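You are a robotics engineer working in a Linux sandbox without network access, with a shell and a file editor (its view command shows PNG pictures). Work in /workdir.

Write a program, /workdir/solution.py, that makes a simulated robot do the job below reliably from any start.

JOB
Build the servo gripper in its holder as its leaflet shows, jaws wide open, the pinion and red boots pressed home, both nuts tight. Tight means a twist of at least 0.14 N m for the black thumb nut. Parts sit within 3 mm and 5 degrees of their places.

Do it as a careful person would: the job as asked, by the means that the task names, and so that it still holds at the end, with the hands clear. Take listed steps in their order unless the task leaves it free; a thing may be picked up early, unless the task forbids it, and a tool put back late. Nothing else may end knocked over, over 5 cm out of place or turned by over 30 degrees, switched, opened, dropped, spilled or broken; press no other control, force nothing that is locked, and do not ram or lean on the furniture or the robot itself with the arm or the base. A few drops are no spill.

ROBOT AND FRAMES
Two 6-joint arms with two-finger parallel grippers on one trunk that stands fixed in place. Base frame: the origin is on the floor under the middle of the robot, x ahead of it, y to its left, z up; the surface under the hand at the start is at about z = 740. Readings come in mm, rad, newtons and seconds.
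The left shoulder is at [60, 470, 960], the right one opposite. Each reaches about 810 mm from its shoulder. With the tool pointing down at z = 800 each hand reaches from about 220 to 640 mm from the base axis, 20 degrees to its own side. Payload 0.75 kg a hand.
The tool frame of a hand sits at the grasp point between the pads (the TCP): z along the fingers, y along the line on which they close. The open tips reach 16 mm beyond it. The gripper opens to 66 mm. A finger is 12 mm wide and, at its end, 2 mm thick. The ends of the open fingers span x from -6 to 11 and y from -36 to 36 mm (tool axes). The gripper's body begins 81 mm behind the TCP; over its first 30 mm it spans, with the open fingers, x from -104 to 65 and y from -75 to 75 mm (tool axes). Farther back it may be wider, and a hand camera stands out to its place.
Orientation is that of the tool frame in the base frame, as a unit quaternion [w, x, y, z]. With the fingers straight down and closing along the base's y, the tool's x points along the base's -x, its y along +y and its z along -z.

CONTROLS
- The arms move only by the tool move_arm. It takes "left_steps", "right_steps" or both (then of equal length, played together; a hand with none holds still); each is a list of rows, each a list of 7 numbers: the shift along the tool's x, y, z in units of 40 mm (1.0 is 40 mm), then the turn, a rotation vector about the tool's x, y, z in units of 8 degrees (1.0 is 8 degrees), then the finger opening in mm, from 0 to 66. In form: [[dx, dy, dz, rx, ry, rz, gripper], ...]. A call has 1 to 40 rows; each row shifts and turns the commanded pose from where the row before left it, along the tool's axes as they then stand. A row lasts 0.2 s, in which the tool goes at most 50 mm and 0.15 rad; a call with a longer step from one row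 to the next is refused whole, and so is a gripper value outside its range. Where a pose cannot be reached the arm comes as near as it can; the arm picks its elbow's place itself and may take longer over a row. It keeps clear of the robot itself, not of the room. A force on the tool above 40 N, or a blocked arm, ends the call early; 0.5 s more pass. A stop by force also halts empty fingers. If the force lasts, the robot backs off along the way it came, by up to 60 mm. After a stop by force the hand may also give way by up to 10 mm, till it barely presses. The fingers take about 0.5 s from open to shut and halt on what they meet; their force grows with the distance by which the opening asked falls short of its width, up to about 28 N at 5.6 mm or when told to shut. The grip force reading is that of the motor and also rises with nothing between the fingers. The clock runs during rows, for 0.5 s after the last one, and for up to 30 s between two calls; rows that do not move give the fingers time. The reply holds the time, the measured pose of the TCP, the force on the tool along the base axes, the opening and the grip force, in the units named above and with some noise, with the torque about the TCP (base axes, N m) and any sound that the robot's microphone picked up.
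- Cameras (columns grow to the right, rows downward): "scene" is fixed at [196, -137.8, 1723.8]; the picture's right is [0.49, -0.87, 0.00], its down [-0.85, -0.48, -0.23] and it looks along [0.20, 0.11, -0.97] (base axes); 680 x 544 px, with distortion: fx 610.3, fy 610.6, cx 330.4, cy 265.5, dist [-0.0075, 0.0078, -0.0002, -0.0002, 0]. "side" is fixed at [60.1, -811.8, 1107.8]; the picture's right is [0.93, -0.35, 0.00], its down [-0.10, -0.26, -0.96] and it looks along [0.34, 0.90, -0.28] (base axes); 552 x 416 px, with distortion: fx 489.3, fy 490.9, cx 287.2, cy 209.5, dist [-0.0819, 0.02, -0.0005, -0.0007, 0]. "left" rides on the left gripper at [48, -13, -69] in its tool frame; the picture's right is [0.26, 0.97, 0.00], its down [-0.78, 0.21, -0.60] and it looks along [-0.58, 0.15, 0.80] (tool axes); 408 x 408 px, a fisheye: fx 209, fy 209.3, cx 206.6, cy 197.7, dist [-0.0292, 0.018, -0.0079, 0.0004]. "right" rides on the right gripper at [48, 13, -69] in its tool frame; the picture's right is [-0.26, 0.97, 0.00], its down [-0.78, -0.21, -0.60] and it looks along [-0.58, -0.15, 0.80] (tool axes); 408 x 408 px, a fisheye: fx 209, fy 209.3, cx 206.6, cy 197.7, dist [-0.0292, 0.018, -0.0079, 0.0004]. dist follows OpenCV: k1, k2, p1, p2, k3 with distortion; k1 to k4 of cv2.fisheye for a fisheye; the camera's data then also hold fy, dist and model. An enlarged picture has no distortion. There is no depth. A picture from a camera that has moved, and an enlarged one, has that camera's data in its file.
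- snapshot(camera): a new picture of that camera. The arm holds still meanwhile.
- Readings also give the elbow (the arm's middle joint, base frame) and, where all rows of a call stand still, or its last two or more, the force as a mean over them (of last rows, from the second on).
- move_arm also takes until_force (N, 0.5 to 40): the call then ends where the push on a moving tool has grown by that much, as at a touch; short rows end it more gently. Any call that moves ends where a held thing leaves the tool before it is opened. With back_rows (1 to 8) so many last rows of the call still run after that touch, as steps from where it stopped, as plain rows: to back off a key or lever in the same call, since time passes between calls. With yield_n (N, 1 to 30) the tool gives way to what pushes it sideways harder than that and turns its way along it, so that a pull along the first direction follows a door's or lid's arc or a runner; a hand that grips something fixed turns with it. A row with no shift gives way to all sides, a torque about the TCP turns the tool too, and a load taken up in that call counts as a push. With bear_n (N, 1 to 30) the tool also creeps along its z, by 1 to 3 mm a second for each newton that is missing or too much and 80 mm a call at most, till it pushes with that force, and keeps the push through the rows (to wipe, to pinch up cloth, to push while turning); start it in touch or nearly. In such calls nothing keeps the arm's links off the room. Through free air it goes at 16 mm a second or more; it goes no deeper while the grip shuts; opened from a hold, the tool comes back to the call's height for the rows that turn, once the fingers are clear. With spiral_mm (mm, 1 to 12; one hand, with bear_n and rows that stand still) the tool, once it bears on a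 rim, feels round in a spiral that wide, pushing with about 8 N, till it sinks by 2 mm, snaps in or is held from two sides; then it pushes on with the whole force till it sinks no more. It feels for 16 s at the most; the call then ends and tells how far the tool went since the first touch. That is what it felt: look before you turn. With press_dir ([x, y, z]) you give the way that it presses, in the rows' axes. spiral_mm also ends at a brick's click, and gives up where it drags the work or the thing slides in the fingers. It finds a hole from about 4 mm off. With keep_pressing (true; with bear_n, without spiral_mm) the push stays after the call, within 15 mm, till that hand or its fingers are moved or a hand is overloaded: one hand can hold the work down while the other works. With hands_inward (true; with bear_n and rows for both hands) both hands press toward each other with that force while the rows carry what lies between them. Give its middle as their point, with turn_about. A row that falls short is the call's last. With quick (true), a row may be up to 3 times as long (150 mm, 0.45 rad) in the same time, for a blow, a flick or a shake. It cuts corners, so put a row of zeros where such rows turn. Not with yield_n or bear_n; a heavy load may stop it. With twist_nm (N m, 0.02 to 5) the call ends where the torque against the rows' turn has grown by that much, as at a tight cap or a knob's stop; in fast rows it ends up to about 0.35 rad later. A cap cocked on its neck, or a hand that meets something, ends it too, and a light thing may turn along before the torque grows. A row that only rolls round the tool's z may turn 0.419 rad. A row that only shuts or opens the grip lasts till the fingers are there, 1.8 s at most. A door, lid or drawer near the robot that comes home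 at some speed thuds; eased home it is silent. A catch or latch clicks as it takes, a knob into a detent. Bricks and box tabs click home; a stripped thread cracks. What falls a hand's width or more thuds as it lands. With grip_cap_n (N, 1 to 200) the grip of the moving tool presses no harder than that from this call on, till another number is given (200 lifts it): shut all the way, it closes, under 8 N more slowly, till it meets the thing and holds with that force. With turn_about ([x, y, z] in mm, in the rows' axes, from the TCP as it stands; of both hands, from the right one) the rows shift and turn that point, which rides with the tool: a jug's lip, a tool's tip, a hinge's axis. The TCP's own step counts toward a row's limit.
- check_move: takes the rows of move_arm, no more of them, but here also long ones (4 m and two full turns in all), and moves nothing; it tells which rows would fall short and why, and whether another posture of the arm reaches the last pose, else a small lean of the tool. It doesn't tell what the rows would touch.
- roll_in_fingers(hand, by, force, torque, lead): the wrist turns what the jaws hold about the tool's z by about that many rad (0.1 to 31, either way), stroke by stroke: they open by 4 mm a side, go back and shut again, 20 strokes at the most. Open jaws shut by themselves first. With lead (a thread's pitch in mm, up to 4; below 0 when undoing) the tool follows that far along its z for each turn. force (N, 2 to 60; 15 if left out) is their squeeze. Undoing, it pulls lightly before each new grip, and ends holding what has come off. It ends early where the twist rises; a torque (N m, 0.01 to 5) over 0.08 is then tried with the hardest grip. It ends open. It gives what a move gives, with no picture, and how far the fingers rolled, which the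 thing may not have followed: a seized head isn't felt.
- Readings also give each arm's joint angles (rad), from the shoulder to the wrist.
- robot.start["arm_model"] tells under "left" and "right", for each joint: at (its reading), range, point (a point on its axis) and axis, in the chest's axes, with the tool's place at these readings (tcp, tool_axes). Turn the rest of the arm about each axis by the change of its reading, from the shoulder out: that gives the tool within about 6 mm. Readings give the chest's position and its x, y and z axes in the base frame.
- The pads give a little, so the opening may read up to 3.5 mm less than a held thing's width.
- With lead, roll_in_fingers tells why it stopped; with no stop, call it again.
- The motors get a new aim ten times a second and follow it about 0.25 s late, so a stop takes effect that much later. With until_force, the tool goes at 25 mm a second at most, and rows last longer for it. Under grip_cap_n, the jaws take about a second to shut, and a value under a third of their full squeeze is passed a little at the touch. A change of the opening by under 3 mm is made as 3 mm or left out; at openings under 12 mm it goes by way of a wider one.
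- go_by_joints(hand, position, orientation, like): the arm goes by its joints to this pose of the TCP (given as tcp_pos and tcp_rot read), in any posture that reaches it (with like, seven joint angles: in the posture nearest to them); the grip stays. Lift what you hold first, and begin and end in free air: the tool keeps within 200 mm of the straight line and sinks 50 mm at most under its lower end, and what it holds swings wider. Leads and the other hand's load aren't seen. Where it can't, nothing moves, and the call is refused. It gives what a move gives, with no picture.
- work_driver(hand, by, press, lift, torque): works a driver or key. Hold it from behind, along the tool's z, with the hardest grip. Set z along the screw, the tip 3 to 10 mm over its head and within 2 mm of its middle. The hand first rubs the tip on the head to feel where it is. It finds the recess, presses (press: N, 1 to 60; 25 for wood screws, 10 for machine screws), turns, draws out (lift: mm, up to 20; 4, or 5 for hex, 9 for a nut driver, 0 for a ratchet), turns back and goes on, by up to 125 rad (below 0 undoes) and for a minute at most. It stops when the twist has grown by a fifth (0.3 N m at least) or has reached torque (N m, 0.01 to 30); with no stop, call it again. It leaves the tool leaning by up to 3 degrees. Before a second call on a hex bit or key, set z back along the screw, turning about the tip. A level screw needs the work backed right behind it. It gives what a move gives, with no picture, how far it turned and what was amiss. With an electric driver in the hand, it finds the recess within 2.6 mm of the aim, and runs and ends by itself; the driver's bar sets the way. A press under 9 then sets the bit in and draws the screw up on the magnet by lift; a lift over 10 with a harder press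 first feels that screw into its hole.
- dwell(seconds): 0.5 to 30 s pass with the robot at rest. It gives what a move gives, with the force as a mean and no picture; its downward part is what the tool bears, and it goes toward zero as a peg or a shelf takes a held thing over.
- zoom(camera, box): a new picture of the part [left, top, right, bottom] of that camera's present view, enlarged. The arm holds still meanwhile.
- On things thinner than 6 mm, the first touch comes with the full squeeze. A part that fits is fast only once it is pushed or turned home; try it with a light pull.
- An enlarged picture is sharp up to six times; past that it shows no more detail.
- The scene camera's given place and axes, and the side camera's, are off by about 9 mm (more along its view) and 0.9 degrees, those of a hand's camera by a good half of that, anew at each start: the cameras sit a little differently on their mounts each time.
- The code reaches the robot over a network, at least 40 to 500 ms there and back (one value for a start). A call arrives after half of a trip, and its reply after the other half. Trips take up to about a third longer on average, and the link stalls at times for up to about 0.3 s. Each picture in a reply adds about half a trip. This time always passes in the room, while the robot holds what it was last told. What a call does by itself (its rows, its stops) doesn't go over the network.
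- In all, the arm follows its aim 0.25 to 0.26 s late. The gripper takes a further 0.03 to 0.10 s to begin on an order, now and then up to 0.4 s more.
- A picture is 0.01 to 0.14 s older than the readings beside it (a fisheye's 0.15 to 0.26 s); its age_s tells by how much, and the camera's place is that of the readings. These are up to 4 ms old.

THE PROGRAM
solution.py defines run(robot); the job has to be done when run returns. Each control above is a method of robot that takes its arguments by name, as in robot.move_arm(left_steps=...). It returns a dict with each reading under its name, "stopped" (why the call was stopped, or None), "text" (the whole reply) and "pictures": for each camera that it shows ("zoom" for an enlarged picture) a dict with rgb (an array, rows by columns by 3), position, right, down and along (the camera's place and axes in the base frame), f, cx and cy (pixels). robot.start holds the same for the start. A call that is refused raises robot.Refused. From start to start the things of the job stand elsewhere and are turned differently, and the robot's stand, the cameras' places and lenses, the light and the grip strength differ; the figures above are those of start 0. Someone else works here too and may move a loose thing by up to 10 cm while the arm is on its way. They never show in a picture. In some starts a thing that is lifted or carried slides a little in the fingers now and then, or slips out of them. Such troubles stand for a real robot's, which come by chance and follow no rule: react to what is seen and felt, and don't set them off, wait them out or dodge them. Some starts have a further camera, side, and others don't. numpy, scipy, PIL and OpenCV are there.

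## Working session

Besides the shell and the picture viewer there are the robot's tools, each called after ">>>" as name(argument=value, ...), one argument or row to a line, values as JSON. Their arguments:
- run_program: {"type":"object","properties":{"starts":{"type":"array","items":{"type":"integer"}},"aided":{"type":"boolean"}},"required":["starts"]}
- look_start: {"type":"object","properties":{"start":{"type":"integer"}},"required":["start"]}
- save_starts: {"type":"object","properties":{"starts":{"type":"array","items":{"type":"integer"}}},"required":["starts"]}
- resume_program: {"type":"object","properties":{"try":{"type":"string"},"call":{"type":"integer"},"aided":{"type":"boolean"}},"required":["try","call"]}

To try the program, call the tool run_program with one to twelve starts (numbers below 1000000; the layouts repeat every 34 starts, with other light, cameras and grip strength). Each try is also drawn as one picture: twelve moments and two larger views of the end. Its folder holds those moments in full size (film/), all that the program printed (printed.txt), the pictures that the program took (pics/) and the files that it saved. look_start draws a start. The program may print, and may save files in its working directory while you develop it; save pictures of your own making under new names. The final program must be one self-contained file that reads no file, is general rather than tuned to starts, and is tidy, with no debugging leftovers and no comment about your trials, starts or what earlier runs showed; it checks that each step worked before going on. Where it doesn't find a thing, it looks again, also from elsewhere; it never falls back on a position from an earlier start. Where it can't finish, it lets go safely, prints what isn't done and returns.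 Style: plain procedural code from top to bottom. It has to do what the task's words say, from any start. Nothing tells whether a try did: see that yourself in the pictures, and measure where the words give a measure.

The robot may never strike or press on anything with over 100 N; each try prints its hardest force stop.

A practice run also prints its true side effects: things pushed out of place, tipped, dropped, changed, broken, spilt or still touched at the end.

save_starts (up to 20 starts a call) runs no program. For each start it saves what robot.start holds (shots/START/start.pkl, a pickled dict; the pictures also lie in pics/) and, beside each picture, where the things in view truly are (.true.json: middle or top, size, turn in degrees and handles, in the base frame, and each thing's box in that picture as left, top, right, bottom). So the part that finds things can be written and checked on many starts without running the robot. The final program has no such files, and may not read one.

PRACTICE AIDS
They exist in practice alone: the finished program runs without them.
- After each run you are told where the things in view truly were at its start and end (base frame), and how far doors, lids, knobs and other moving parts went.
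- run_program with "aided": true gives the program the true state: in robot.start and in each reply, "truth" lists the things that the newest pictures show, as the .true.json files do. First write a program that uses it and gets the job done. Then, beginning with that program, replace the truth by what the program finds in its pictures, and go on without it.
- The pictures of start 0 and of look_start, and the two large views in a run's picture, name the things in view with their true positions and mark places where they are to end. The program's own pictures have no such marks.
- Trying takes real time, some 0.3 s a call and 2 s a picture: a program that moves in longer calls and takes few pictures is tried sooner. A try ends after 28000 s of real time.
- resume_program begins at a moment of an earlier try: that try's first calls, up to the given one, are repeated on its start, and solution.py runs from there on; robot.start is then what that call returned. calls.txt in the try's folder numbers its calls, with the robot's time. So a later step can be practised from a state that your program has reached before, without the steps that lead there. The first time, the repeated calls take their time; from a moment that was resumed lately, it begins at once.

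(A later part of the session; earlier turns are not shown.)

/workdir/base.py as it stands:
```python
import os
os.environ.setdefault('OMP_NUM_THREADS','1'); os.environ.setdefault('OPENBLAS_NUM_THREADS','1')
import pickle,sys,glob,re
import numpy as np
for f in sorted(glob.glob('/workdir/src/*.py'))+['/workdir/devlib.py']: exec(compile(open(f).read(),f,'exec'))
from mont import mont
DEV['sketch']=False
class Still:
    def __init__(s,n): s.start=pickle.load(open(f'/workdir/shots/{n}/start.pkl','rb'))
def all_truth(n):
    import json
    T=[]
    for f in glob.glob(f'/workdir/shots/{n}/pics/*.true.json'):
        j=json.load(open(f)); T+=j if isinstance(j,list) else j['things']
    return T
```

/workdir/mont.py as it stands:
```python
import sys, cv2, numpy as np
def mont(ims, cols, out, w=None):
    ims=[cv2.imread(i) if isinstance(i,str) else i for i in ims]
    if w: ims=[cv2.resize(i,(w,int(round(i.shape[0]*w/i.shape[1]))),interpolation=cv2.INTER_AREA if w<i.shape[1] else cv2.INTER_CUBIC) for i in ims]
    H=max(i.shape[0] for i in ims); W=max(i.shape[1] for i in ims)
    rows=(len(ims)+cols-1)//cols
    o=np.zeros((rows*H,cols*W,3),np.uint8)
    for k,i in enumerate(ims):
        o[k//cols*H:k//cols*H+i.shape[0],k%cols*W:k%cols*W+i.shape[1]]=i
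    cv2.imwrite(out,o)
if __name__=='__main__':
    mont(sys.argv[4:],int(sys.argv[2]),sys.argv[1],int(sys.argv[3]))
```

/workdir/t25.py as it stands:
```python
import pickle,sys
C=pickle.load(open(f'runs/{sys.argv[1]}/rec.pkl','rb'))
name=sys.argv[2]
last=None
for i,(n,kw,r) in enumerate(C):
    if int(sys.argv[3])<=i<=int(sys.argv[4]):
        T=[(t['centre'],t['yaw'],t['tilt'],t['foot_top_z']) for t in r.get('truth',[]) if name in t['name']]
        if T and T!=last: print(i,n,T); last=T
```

```bash
cd /workdir; grep -n "boot" runs/034_start40/log.txt | head -30 | cut -c1-260; python3 t25.py 034_start40 boot 0 860 | cut -c1-150 | head -30; ls runs/034_start40/dbg | grep -E "boot|^08(8[8-9]|9)|^090[0-5]"
```

```text
42:46 85 candidates boot [('0.68', array([517., -130.])), ('0.64', array([590., 15.])), ('0.11', array([285., -298.])), ('0.11', array([337., -294.]))]
43:47 85 examine boot False [('1.89', array([520.7, -139. , 749.7, -45.5, -81.5, -45.6])), ('1.52', array([508.5, -119.1, 748.9, 92.3, -51.2, 92.1])), ('1.42', array([505.6, -135.9, 749.1, -108.5, -32.3, -108.4]))]
44:48 85 examine boot False [('1.91', array([589.6, 25.6, 750.9, 54.4, -77.3, 54.8])), ('1.70', array([581.8, 3.2, 750.4, -83.6, -58.9, -83.6])), ('1.45', array([597.9, 9.6, 749.1, -14.9, -89.2, -15. ]))]
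46:52 112 cross boot 2 [('3.65', array([591.7, 24.5, 749.1, 54. , -77.5, 55.1])), ('3.22', array([583.7, 2.1, 749.2, -83.7, -59.6, -83.6])), ('2.56', array([598.7, 11.3, 752. , -17.2, -89.5, -14.8]))] [([512.0, -130.0, 749.0], -58.0, 90, [740.0, 759.0]), ([583
47:52 112 quarters boot ['2.82', '1.58', '2.31', '1.72']
48:52 112 candidates boot [('0.68', array([517., -130.])), ('0.11', array([285., -298.])), ('0.11', array([337., -294.])), ('0.00', array([560., -163.]))]
49:54 119 examine boot False [('1.88', array([520.8, -139. , 749.6, -45.5, -81.5, -45.5])), ('1.52', array([508.5, -119.1, 748.9, 92.2, -51.2, 92.1])), ('1.42', array([505.6, -135.8, 749.1, -108.5, -32.3, -108.4]))]
51:58 128 cross boot 2 [('3.68', array([520.4, -139.1, 748. , -43.6, -80.1, -45.1])), ('2.70', array([507.4, -118.8, 748.5, 90.6, -50.8, 92.6])), ('2.43', array([504.1, -135.7, 748.5, -110.8, -31.8, -103.9]))] [([512.0, -130.0, 749.0], -58.0, 90, [740.0, 759.0
52:58 128 quarters boot ['2.60', '1.50', '1.41', '1.60']
55:58 128 later boot (100, 18) inf
56:58 128 plan boot part 9.2 seat 0.4 direct inf best 19.2 left askew at [1. 0. 12.] z [-0.77 -0.41 0.49] x [0.64 -0.49 0.59] (1, array([540.3, 155.9, 749.1, 23.5, -87.8, 23.5]))
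59:61 142 part boot True [-0.8 0.7 0. 0. 0. 0.2]
67:69 153 part boot True [0. -0. 0. 0. 0. 0.1]
78:86 182 part boot True [0.9 0.7 0. 0. 0. -6.4]
81:91 188 part boot True [1. -0.7 -0. 0. 0. -0.3]
84:91 188 later boot (26, -125) 0.0
125:137 267 part boot True [-0. -0. -0. 0. 0. 0.1]
237:258 457 later boot (27, -125) 0.0
285:305 530 later boot (27, -124) 0.0
728:886 1668 plan boot part 0.0 seat 0.3 direct 2.6 best 2.6 left build at [0. 0. 15.] z [-0.82 0. -0.57] x [-0.57 0. 0.82] None
729:886 1668 plan boot part 0.0 seat 0.3 direct inf best 7.6 right move at [-2. 1. 12.] z [-0.94 0.34 -0. ] x [-0.34 -0.94 0. ] (1, array([391.8, -30. , 749.7, 0. , -90. , 0. ]))
731:888 1682 part boot True [-0.3 3.6 0. 0. 0. 0.3]
733:889 1682 part boot True [0.1 0.4 0. 0. 0. -0. ]
738:894 1690 part boot True [-0.5 0.3 0. 0. 0. -0.1]
832:1010 1886 built boot left found 0.46 n 93 [5.9 -1. 4.3 1.7 0.4 0.2]
835:1014 1898 built boot right found 0.26 n 157 [-1.5 -0.6 -0.3 -1.1 -1.1 -0.3]
846:1026 1917 STEP boot [([512.0, -130.0, 749.0], -58.0, 90, [740.0, 759.0]), ([486.0, -15.0, 819.0], 87.0, 90, [806.0, 832.0])] [([485.0, -5.0, 778.0], -90.0, 0, [744.0, 813.0])]
847:1026 1917 CHECKPOINT done boot cpu 115
852:1031 1922 plan boot part 0.0 seat 0.5 direct inf best 7.8 right move at [-2. 0. 13.] z [-0.94 0. 0.34] x [-0.34 0. -0.94] (1, array([294.7, 39.1, 749.8, -110.4, -29.6, -110.4]))
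855:1033 1934 part boot True [1.3 -0. 0. 0. 0. -0.4]
0 start [([512.0, -130.0, 749.0], -58.0, 90, [740.0, 759.0]), ([583.0, 14.0, 749.0], 71.0, 90, [740.0, 759.0])]
70 move_arm [([512.0, -130.0, 749.0], -58.0, 90, [740.0, 759.0]), ([584.0, 14.0, 750.0], 20.0, 90, [740.0, 759.0])]
71 move_arm [([512.0, -130.0, 749.0], -58.0, 90, [740.0, 759.0]), ([585.0, 14.0, 751.0], 47.0, 90, [741.0, 760.0])]
72 move_arm [([512.0, -130.0, 749.0], -58.0, 90, [740.0, 759.0]), ([585.0, 14.0, 751.0], 50.0, 90, [742.0, 761.0])]
73 move_arm [([512.0, -130.0, 749.0], -58.0, 90, [740.0, 759.0]), ([584.0, 15.0, 778.0], 54.0, 90, [768.0, 787.0])]
74 zoom [([512.0, -130.0, 749.0], -58.0, 90, [740.0, 759.0]), ([584.0, 15.0, 778.0], 45.0, 90, [768.0, 787.0])]
75 zoom [([512.0, -130.0, 749.0], -58.0, 90, [740.0, 759.0]), ([584.0, 15.0, 778.0], 49.0, 90, [769.0, 787.0])]
76 move_arm [([512.0, -130.0, 749.0], -58.0, 90, [740.0, 759.0]), ([584.0, 16.0, 847.0], 14.0, 90, [837.0, 856.0])]
77 move_arm [([512.0, -130.0, 749.0], -58.0, 90, [740.0, 759.0]), ([321.0, 163.0, 786.0], 95.0, 91, [775.0, 796.0])]
78 zoom [([512.0, -130.0, 749.0], -58.0, 90, [740.0, 759.0]), ([322.0, 163.0, 786.0], 95.0, 91, [775.0, 796.0])]
79 move_arm [([512.0, -130.0, 749.0], -58.0, 90, [740.0, 759.0]), ([318.0, 165.0, 769.0], 89.0, 91, [758.0, 779.0])]
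80 move_arm [([512.0, -130.0, 749.0], -58.0, 90, [740.0, 759.0]), ([318.0, 165.0, 756.0], 92.0, 91, [745.0, 767.0])]
81 move_arm [([512.0, -130.0, 749.0], -58.0, 90, [740.0, 759.0]), ([317.0, 166.0, 750.0], 93.0, 91, [740.0, 761.0])]
83 move_arm [([512.0, -130.0, 749.0], -58.0, 90, [740.0, 759.0]), ([317.0, 165.0, 749.0], 122.0, 90, [740.0, 759.0])]
84 move_arm [([512.0, -130.0, 749.0], -58.0, 90, [740.0, 759.0]), ([317.0, 165.0, 749.0], 78.0, 90, [740.0, 759.0])]
0047_029_examine_boot_1.89.jpg
0048_030_examine_boot_1.91.jpg
0052_031_cross_boot_3.65.jpg
0052_032_cross_boot_3.65.jpg
0052_033_cross_boot_3.65.jpg
0054_034_examine_boot_1.88.jpg
0058_035_cross_boot_3.68.jpg
0058_036_cross_boot_3.68.jpg
0058_037_cross_boot_3.68.jpg
0888_213_refine.jpg
0889_214_refine.jpg
0894_215_refine.jpg
0898_216_in_hand.jpg
0901_217_in_hand.jpg
0902_218_refine.jpg
0903_219_built.jpg
0905_220_in_hand.jpg
```

```bash
cd /workdir; sed -n '56,82p' runs/034_start40/log.txt | cut -c1-200 | grep -v sink; python3 mont.py v/a.png 4 400 runs/034_start40/dbg/00[6-8]*.jpg runs/034_start40/dbg/0889* runs/034_start40/dbg/0894* runs/034_start40/dbg/0898* runs/034_start40/dbg/0905* runs/034_start35/dbg/089[3-8]*.jpg runs/034_start35/dbg/0906*.jpg runs/034_start48/dbg/071[2-8]*.jpg
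```

```text
58 128 plan boot part 9.2 seat 0.4 direct inf best 19.2 left askew at [1. 0. 12.] z [-0.77 -0.41 0.49] x [0.64 -0.49 0.59] (1, array([540.3, 155.9, 749.1, 23.5, -87.8, 23.5]))
60 142 TRAVEL SHORT None (array([3.09, -2.74, 16.01]), array([-0.02, -0.03, 0. ]))
61 142 refine left found 0.72 n 124 surprise 0.8 [-0.6 0.9 2. -0.2 -0.1 0.2]
61 142 part boot True [-0.8 0.7 0. 0. 0. 0.2]
66 150 settle [0.6 -0.6 3.6] [9. -7. -8.]
67 152 settle [0.6 -0.6 2.3] [1. -0. -6.]
68 153 settle [-0.7 0.9 -2. ] [8. -5. -7.]
69 153 refine left found 0.61 n 122 surprise 1.8 [0.4 0.2 0.3 0.4 -0.4 0.1]
69 153 part boot True [0. -0. 0. 0. 0. 0.1]
72 158 gripped 25.4 32.470066319747986 [([512.0, -130.0, 749.0], -58.0, 90, [740.0, 759.0]), ([585.0, 14.0, 751.0], 50.0, 90, [742.0, 761.0])]
72 158 slip [-6.5 1.6 3.8 -0.6 -1. -0.5]
74 161 in hand found 0.03 n 155 [-1.5 -2. -0.2 0.7 -2.2 4.7]
75 161 in hand found 0.56 n 110 [-3. -2.9 2.4 34.1 -6.5 -45.6]
78 170 in hand found 0.55 n 110 [-0. -0. -0.2 -0.6 1.4 -0.8]
83 179 opened [0.1 -0.1 0. ] [1. -1. -0.]
86 182 refine left found 0.69 n 137 surprise 23.9 [0.8 -0.6 -4.5 -1.2 0.2 -6.5]
86 182 part boot True [0.9 0.7 0. 0. 0. -6.4]
90 188 refine scene found 0.57 n 886 surprise 0.0 [-0. -0. 0.1 0. 0. 0. ]
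91 188 refine scene found 0.52 n 121 surprise 5.9 [2.3 -1.2 -0.2 -0. -0.7 -0.3]
91 188 part boot True [1. -0.7 -0. 0. 0. -0.3]
91 188 fixtures 656.0 [array([213., 4.])]
```

View /workdir/v/a.png

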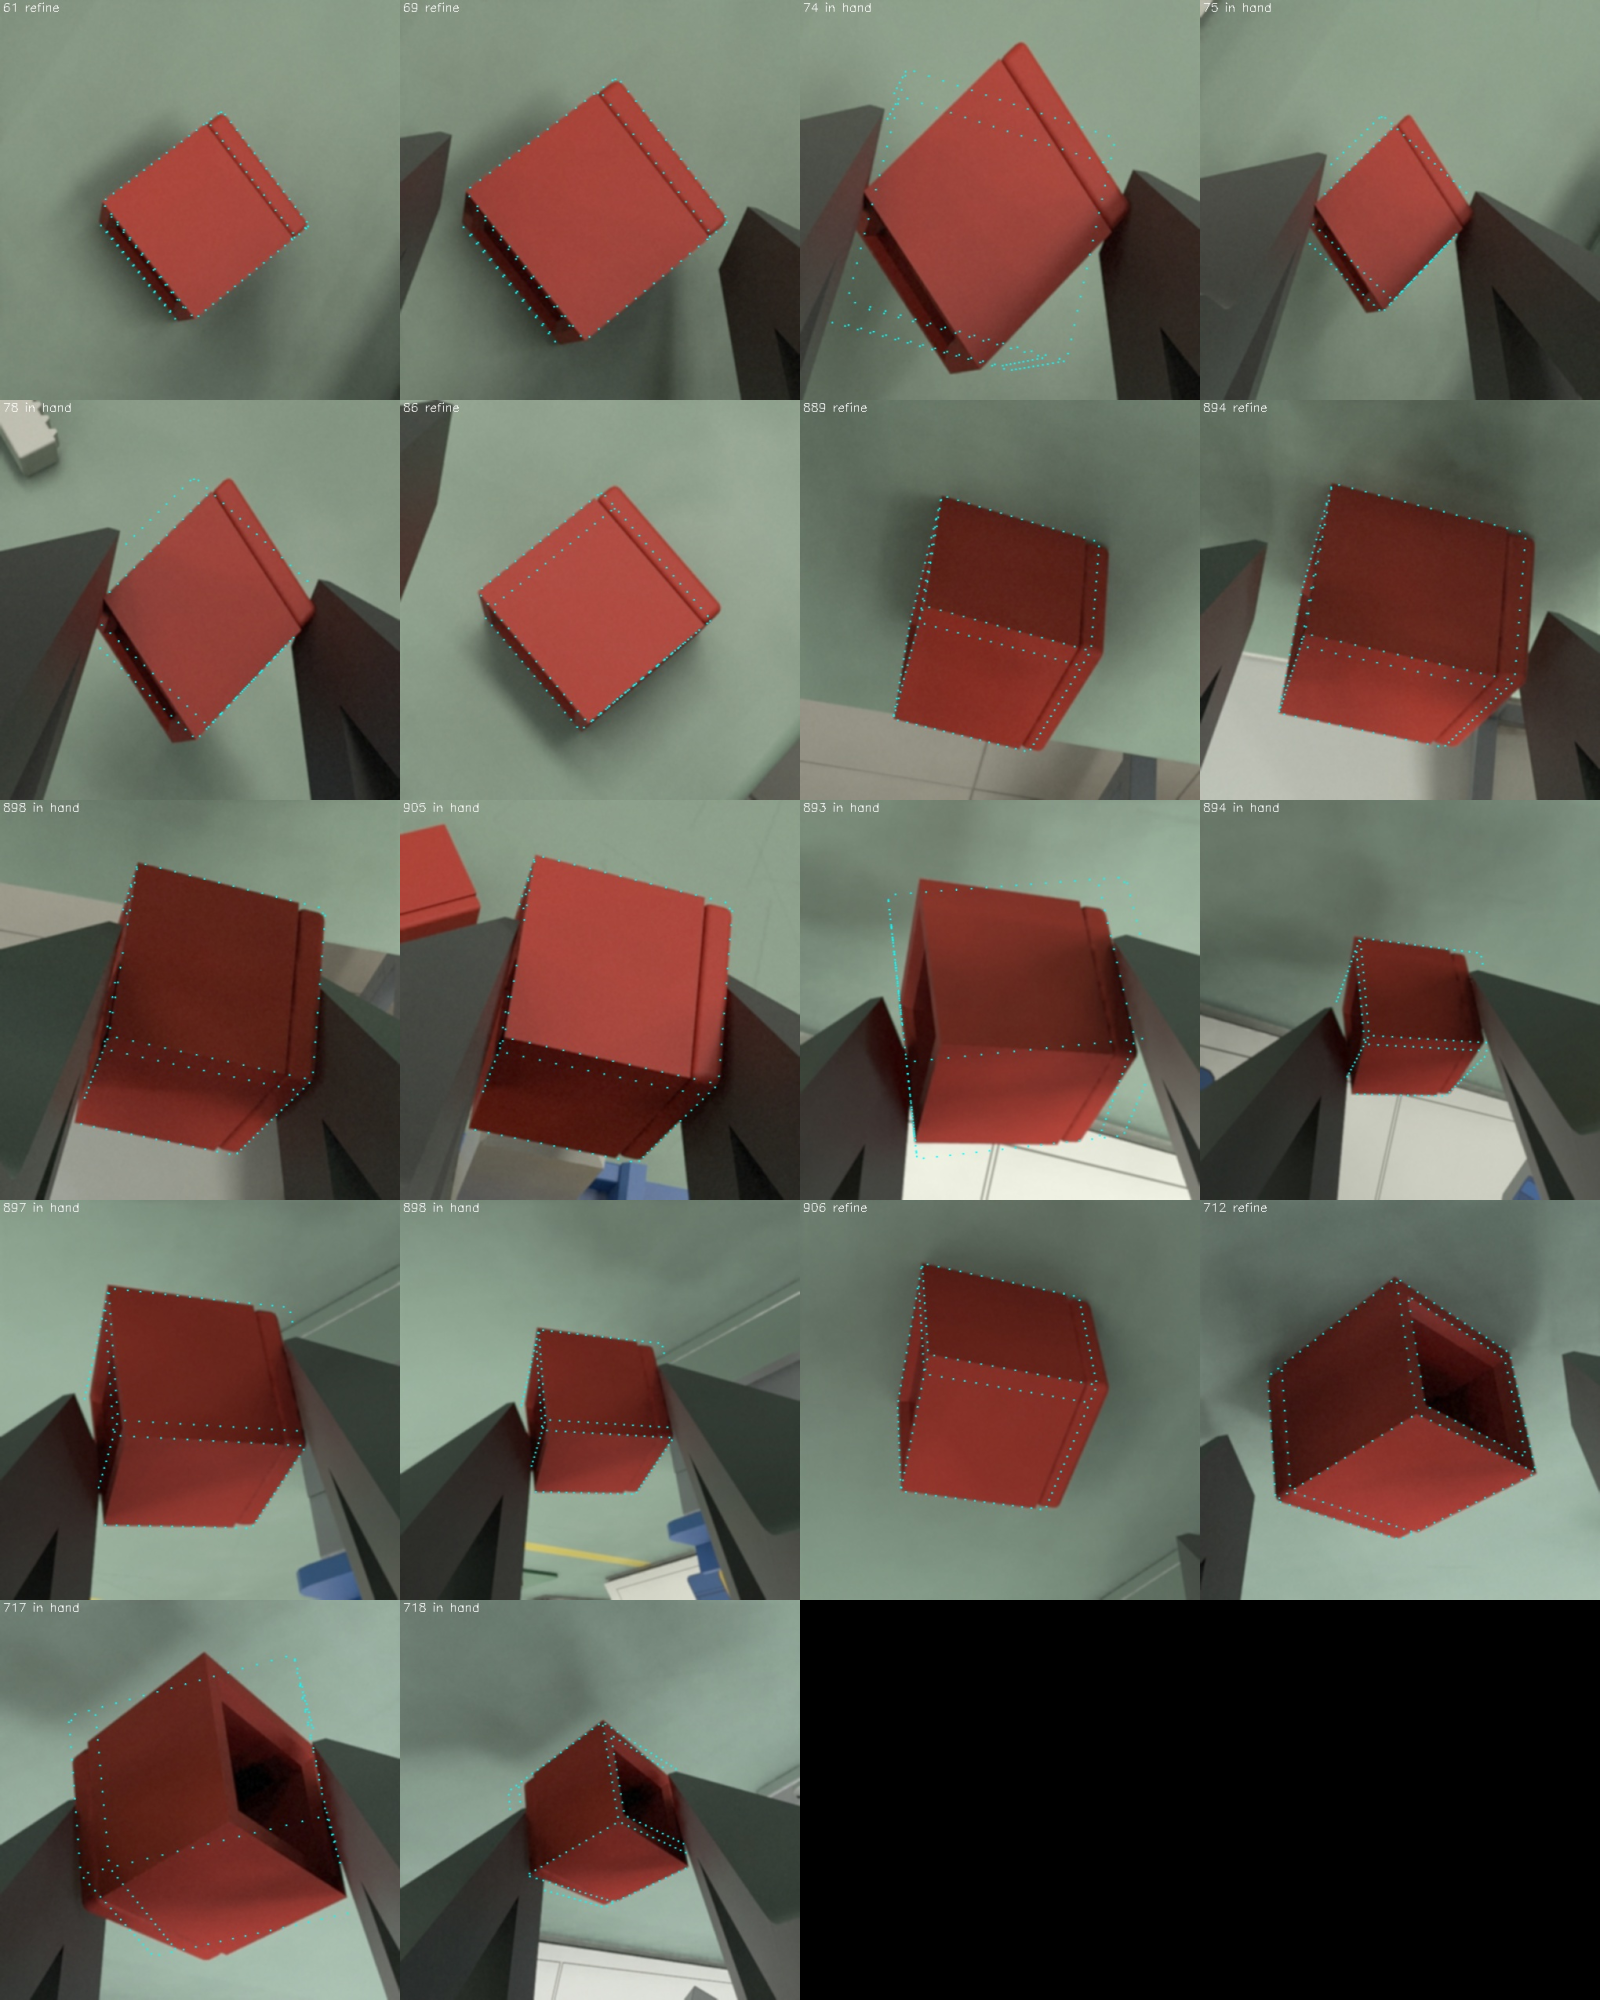

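```bash
cd /workdir; grep -nE "STEP|FAILED|SLIPPED|END|Error|TEXT|plan |jaw" runs/034_start46/log.txt | cut -c1-230 | head -48; cat replay.py | head -50
```

```text
61:62 106 plan nut part 10.0 seat 0.0 direct 111.0 best 15.4 right build at [0. 0. 11.] z [0.64 0. -0.77] x [-0.77 0. -0.64] (1, array([290. , -90. , 739.8, 0. , 0. , 0. ]))
85:88 143 plan servo part 0.0 seat 2.1 direct 2.7 best 2.7 right build at [0. 0. 31.] z [0. 0.17 -0.98] x [-0. -0.98 -0.17] None
125:135 196 STEP servo [([486.0, -64.0, 769.0], 90.0, 0, [748.0, 790.0])] [([485.0, -55.0, 778.0], -90.0, 0, [744.0, 813.0])]
131:139 200 plan plate part 0.0 seat 0.9 direct 5.6 best 5.6 left build at [48. 0. 9.] z [-0. -0.42 -0.91] x [-0. -0.91 0.42] None
174:187 256 STEP plate [([485.0, -55.0, 795.0], 89.0, 5, [785.0, 806.0])] [([485.0, -55.0, 778.0], -91.0, 0, [744.0, 813.0])]
178:190 264 plan pinion part 0.0 seat 0.1 direct 0.1 best 0.1 right build at [0. 0. 17.] z [0.26 0. -0.97] x [-0.97 0. -0.26] None
228:246 331 BUILD FAILED pinion loose [([484.0, -54.0, 801.0], -135.0, 5, [787.0, 815.0])]
246:266 367 TEXT stopped in row 3 (right hand): the force on the tool passed its limit at 41 N (the readings are from after the stop); the commanded pose is now the measured one
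272:298 401 TEXT stopped in row 3 (right hand): the force on the tool passed its limit at 40 N (the readings are from after the stop); the commanded pose is now the measured one
287:317 421 STEP pinion [([485.0, -53.0, 801.0], -134.0, 5, [787.0, 815.0])] [([485.0, -55.0, 778.0], -90.0, 0, [744.0, 813.0])]
292:320 425 plan rack part 0.0 seat 0.0 direct inf best 4.0 left build at [0. 0. 24.] z [0. 0. -1.] x [-1. 0. -0.] (1, array([282.3, 5.3, 739.7, 0. , 0. , -60. ]))
293:320 425 plan rack part 0.0 seat 0.0 direct 0.0 best 0.0 right build at [0. 0. 24.] z [-0.09 0. -1. ] x [-1. 0. 0.09] None
443:492 624 BUILD FAILED rack held [([495.0, -65.0, 825.0], -89.0, 2, [799.0, 850.0]), ([452.0, 85.0, 765.0], 73.0, 0, [740.0, 790.0])]
459:514 661 plan rack part 0.0 seat 0.1 direct inf best 4.1 left build at [0. 0. 24.] z [0. 0. -1.] x [-1. 0. -0.] (1, array([282.3, 50.3, 739.9, 0. , 0. , -60. ]))
460:514 661 plan rack part 0.0 seat 0.1 direct 0.1 best 0.1 right build at [0. 0. 25.] z [-0.17 0. -0.98] x [0.98 0. -0.17] None
590:665 838 BUILD FAILED rack loose [([490.0, -67.0, 819.0], -90.0, 5, [792.0, 846.0]), ([452.0, 85.0, 765.0], 73.0, 0, [740.0, 790.0])]
601:674 869 plan rack part 0.0 seat 1.3 direct inf best 5.7 left build at [0. 0. 24.] z [0. 0. -1.] x [-1. 0. -0.] (1, array([293.7, -17.7, 740.4, 0. , 0. , -30. ]))
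602:674 869 plan rack part 0.0 seat 0.2 direct 0.4 best 0.4 right build at [0. 0. 25.] z [0. 0.17 -0.98] x [-0. 0.98 0.17] None
791:887 1141 BUILD FAILED rack held [([491.0, -68.0, 823.0], -90.0, 1, [798.0, 848.0]), ([452.0, 85.0, 765.0], 73.0, 0, [740.0, 790.0])]
807:910 1182 plan rack part 0.0 seat 0.3 direct inf best 4.3 left build at [0. 0. 24.] z [0. 0. -1.] x [-1. 0. -0.] (1, array([299.7, -7.7, 740.4, 0. , 0. , 30. ]))
808:910 1182 plan rack part 0.0 seat 0.3 direct 2.7 best 2.7 right build at [0. 0. 25.] z [-0. -0.17 -0.98] x [-0. 0.98 -0.17] None
859:967 1260 jaw 31.28817742237414 [([491.0, -67.0, 819.0], -90.0, 5, [792.0, 846.0]), ([452.0, 85.0, 765.0], 73.0, 0, [740.0, 790.0])] [([485.0, -55.0, 778.0], -90.0, 0, [744.0, 813.0])]
872:985 1284 jaw 39.5137790334498 [([490.0, -68.0, 819.0], -90.0, 5, [792.0, 847.0]), ([452.0, 85.0, 765.0], 73.0, 0, [740.0, 790.0])] []
873:985 1284 STEP rack [([490.0, -68.0, 819.0], -90.0, 5, [792.0, 847.0]), ([452.0, 85.0, 765.0], 73.0, 0, [740.0, 790.0])] []
878:987 1284 plan rack part 0.0 seat 0.4 direct 1.0 best 1.0 left build at [0. 0. 27.] z [-0.57 0. -0.82] x [-0.82 0. 0.57] None
916:1032 1338 jaw 38.879929348383946 [([492.0, -67.0, 819.0], -91.0, 5, [792.0, 847.0]), ([480.0, -39.0, 817.0], 91.0, 5, [789.0, 844.0])] [([485.0, -55.0, 778.0], -90.0, 0, [744.0, 813.0])]
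917:1032 1338 STEP rack [([492.0, -67.0, 819.0], -91.0, 5, [792.0, 847.0]), ([480.0, -39.0, 817.0], 91.0, 5, [789.0, 844.0])] [([485.0, -55.0, 778.0], -90.0, 0, [744.0, 813.0])]
921:1035 1343 plan cover part 1.1 seat 1.3 direct 2.8 best 2.8 right build at [0. 27. 5.] z [-0. -0.42 -0.91] x [-0. -0.91 0.42] None
978:1099 1430 BUILD FAILED cover held [([486.0, -52.0, 831.0], -89.0, 18, [814.0, 848.0])]
992:1122 1470 plan cover part 0.0 seat 1.3 direct 1.4 best 1.4 right build at [0. 27. 4.] z [-0. -0.26 -0.97] x [-0. 0.97 -0.26] None
1072:1212 1592 BUILD FAILED cover held [([485.0, -53.0, 829.0], 90.0, 13, [815.0, 843.0])]
1087:1235 1631 plan cover part 0.0 seat 1.4 direct 1.4 best 1.4 right build at [0. 12. 5.] z [-0. -0.34 -0.94] x [-0. -0.94 0.34] None
1216:1383 1810 BUILD FAILED cover held [([487.0, -52.0, 824.0], -90.0, 0, [820.0, 828.0])]
1230:1407 1857 plan cover part 0.0 seat 1.7 direct 2.4 best 2.4 right build at [0. 27. 3.] z [0. 0. -1.] x [-0. -1. -0.] None
1272:1455 1940 TEXT right hand out of reach, approached as far as the arm can: row 1 (row 1: joint 2 at its end (1 is at the shoulder); short by 5.0 mm and 0.0 rad)
1276:1458 1940 BUILD FAILED cover held [([489.0, -50.0, 840.0], -90.0, 13, [827.0, 854.0])]
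1292:1486 1987 plan cover part 0.0 seat 1.7 direct 3.2 best 3.2 right build at [0. 12. 6.] z [-0. -0.57 -0.82] x [-0. 0.82 -0.57] None
1361:1563 2080 BUILD FAILED cover held [([487.0, -54.0, 825.0], 91.0, 5, [818.0, 833.0])]
1375:1586 2121 plan cover part 0.0 seat 1.8 direct 3.9 best 3.9 right build at [0. 27. 6.] z [-0. -0.57 -0.82] x [-0. 0.82 -0.57] None
1497:1724 2284 BUILD FAILED cover held [([485.0, -54.0, 826.0], 90.0, 7, [818.0, 835.0])]
1511:1747 2331 plan cover part 0.0 seat 2.4 direct 4.4 best 4.4 right build at [0. 27. 4.] z [-0. -0.17 -0.98] x [-0. 0.98 -0.17] None
1563:1805 2405 BUILD FAILED cover held [([486.0, -55.0, 827.0], -91.0, 7, [818.0, 836.0])]
1578:1828 2445 plan cover part 0.0 seat 2.4 direct 4.4 best 4.4 right build at [0. 27. 5.] z [-0. -0.34 -0.94] x [-0. -0.94 0.34] None
1687:1954 2603 BUILD FAILED cover held [([485.0, -54.0, 823.0], -89.0, 12, [810.0, 836.0])]
1688:1960 2622 TEXT stopped in row 14 (right hand): the force on the tool passed its limit at 40 N (the readings are from after the stop); the commanded pose is now the measured one
1691:1963 2628 TEXT stopped in row 10 (right hand): the force on the tool passed its limit at 40 N (the readings are from after the stop); the commanded pose is now the measured one
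1694:1966 2633 TEXT stopped in row 11 (right hand): the force on the tool passed its limit at 40 N (the readings are from after the stop); the commanded pose is now the measured one
1710:1984 2663 plan cover part 0.0 seat 2.4 direct 5.4 best 5.4 right build at [0. 27. 3.] z [0. 0. -1.] x [-0. -1. -0.] None
# feeds a recorded try's replies and pictures back to the code, to work on the estimator offline
from base import *
import base,json
from PIL import Image
class Replay:
    class Refused(Exception): pass
    def __init__(s,run):
        s.calls=pickle.load(open(f'/workdir/runs/{run}/rec.pkl','rb')); s.dir=f'/workdir/runs/{run}/pics'
        s.zooms=sorted(glob.glob(s.dir+'/*_zoom.png')); s.i=0; s.z=0
        s.start=s.calls[0][2]
        for k,p in s.start['pictures'].items(): p['rgb']=np.array(Image.open(f'{s.dir}/000_{k}.png').convert('RGB'))
    def __getattr__(s,name):
        def call(**kw):
            s.i+=1; n,k,r=s.calls[s.i]
            assert n==name,(s.i,n,name)
            if n=='zoom': r['pictures']['zoom']['rgb']=np.array(Image.open(s.zooms[s.z]).convert('RGB')); s.z+=1
            return r
        return call
```

```bash
cd /workdir; sed -n '131,175p' runs/034_start46/log.txt | cut -c1-160; python3 t25.py 034_start46 plate 155 188 | cut -c1-100 | tail -22; python3 mont.py v/a.png 4 400 runs/034_start46/dbg/01[6-8]*.jpg
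```

```text
139 200 plan plate part 0.0 seat 0.9 direct 5.6 best 5.6 left build at [48. 0. 9.] z [-0. -0.42 -0.91] x [-0. -0.91 0.42] None
140 210 TRAVEL SHORT None (array([0.77, -3.35, 13.54]), array([-0.02, -0.02, -0. ]))
141 210 refine left found 0.60 n 1025 surprise 0.1 [-0. -0.1 0.3 0.1 0. 0.2]
141 210 part plate True [-0.1 -0.2 0. 0. 0. 0.2]
143 213 sink 14 [-0.6 0.7 0.4] [3. -2. 3.]
144 214 sink 5 [0.2 0.2 2.5] [-3. 3. 3.]
145 215 sink 0 [1.3 -0.4 0.4] [-6. 5. 5.]
146 215 refine left found 0.58 n 864 surprise 0.3 [0.1 -0.2 0.5 -0. 0.1 -0.1]
146 215 part plate True [0. -0.2 0. 0. 0. -0.1]
147 217 gripped 2.5 3.5 [([558.0, 79.0, 746.0], 78.0, 0, [740.0, 753.0])]
147 217 slip [1.2 0.1 0.1 0.3 0.1 0.3]
149 219 in hand found 0.58 n 825 [0.8 -0.1 -0.4 0.5 -0.2 0. ]
152 223 in hand found 0.60 n 810 [0. -0. -0.1 0.2 0. -0. ]
153 223 refine left found 0.00 n 0 surprise 0.0 [0. 0. 0. 0. 0. 0.]
154 225 sink 11 [-1.6 1.1 -2. ] [-6. 10. 2.]
155 225 in hand found 0.59 n 811 [0. -0. -0.2 0.2 -0. -0. ]
156 225 refine left found 0.00 n 0 surprise 0.0 [0. 0. 0. 0. 0. 0.]
157 226 sink 5 [-0.1 1.6 3. ] [-12. 18. 1.]
157 226  aim [0.14 1.22] [-0.8 -0.3 -0. ] h 2.0
158 227  aim [0.71 0.56] [-0.8 -0.7 -0.4] h 4.5
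159 228  aim [0.61 -0.96] [-1.2 -0.7 -0.6] h 4.6
160 229  aim [-1.07 -0.43] [-0.9 -0.2 -0.7] h 8.0
161 230  aim [-0.95 0.34] [-1.4 -0.1 0.3] h 3.8
162 231  aim [0.1 -0.73] [-1.7 -0.6 -0.1] h 0.7
163 231  aim [0.94 1.43] [-1.2 -0.8 0. ] h 3.5
164 232  aim [-0.28 -1.09] [-1.7 -0.5 -0.1] h 3.3
165 233  aim [-0.89 0.74] [-1.5 -0. 0.7] h 4.1
166 234  aim [-1. -0.11] [-1.2 -0. -0.1] h 2.3
167 235  aim [0.16 0.91] [-1. -0.2 0.2] h 2.8
168 236  aim [0.86 -0.84] [-1. -0.4 -0.3] h 1.3
170 239 peck (0, 0) 3.5 [-0.3 0.3 -1.6 -0.2 0.4 0.5] [4. -6. 3.]
171 240 peck (0, 0) 6.0 [-0.8 -0.5 -3.7 -0.3 0.7 0.4] [-9. 15. 0.]
172 245 peck (0, 0) None [-3.3 -0.9 -15. -0.5 1.5 0. ] [-3. 4. -1.]
174 245 in hand found 0.42 n 815 [0.2 0.3 -0.2 -0.1 1.6 -0.3]
175 245 in hand found 0.45 n 813 [0.5 0.2 -1.2 0.4 1.4 -0.2]
176 245 refine left found 0.44 n 12 surprise 1.8 [-1.9 0.9 -0.6 -0. 0.2 0.3]
177 248 slid [-0.2 -0. 9.7 0.6 0.2 -0.2] [-1. 0. 4.]
178 249 slid [-0.1 0.6 4.2 0.4 0. 0.4] [-10. 15. 3.]
179 250 slid [0.2 0.9 2.5 0.4 -0.1 0.2] [0. -1. 5.]
180 251 slid [0.7 1.4 1.8 0.7 -0.3 0. ] [-9. 14. 3.]
182 253 opened [-0.1 0.1 -0.1] [8. -11. -2.]
186 256 refine left found 0.44 n 452 surprise 2.0 [1.2 1. 1.9 0.2 -0.3 -0.3]
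187 256 built plate left found 0.45 n 867 [0.7 -0. 0.4 -0.2 0.8 0.1]
187 256 STEP plate [([485.0, -55.0, 795.0], 89.0, 5, [785.0, 806.0])] [([485.0, -55.0, 778.0], -91.0, 0, [744.0, 813.0])]
187 256 CHECKPOINT done plate cpu 40
159 move_arm [([485.0, -55.0, 823.0], 91.0, 1, [816.0, 830.0])]
160 move_arm [([487.0, -56.0, 826.0], 91.0, 1, [820.0, 833.0])]
161 move_arm [([486.0, -56.0, 822.0], 90.0, 1, [815.0, 829.0])]
162 move_arm [([484.0, -54.0, 819.0], 90.0, 2, [811.0, 827.0])]
163 move_arm [([484.0, -57.0, 822.0], 90.0, 1, [815.0, 829.0])]
164 move_arm [([485.0, -54.0, 822.0], 90.0, 1, [814.0, 829.0])]
165 move_arm [([486.0, -56.0, 823.0], 89.0, 1, [815.0, 830.0])]
166 move_arm [([486.0, -55.0, 821.0], 90.0, 1, [814.0, 828.0])]
167 move_arm [([485.0, -56.0, 821.0], 90.0, 1, [814.0, 828.0])]
168 move_arm [([484.0, -54.0, 820.0], 90.0, 1, [813.0, 827.0])]
169 move_arm [([485.0, -58.0, 829.0], 90.0, 1, [822.0, 836.0])]
170 move_arm [([485.0, -55.0, 817.0], 90.0, 0, [811.0, 824.0])]
171 move_arm [([484.0, -54.0, 815.0], 90.0, 0, [809.0, 821.0])]
172 move_arm [([484.0, -52.0, 806.0], 90.0, 1, [798.0, 813.0])]
175 zoom [([484.0, -52.0, 806.0], 90.0, 2, [798.0, 813.0])]
176 zoom [([484.0, -52.0, 806.0], 90.0, 2, [798.0, 814.0])]
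177 move_arm [([484.0, -54.0, 800.0], 90.0, 1, [793.0, 807.0])]
178 move_arm [([485.0, -54.0, 796.0], 90.0, 2, [788.0, 804.0])]
179 move_arm [([485.0, -55.0, 795.0], 90.0, 4, [786.0, 805.0])]
180 move_arm [([485.0, -55.0, 795.0], 89.0, 5, [785.0, 806.0])]
181 move_arm [([485.0, -55.0, 796.0], 89.0, 4, [786.0, 805.0])]
182 move_arm [([485.0, -55.0, 795.0], 89.0, 5, [785.0, 806.0])]
```

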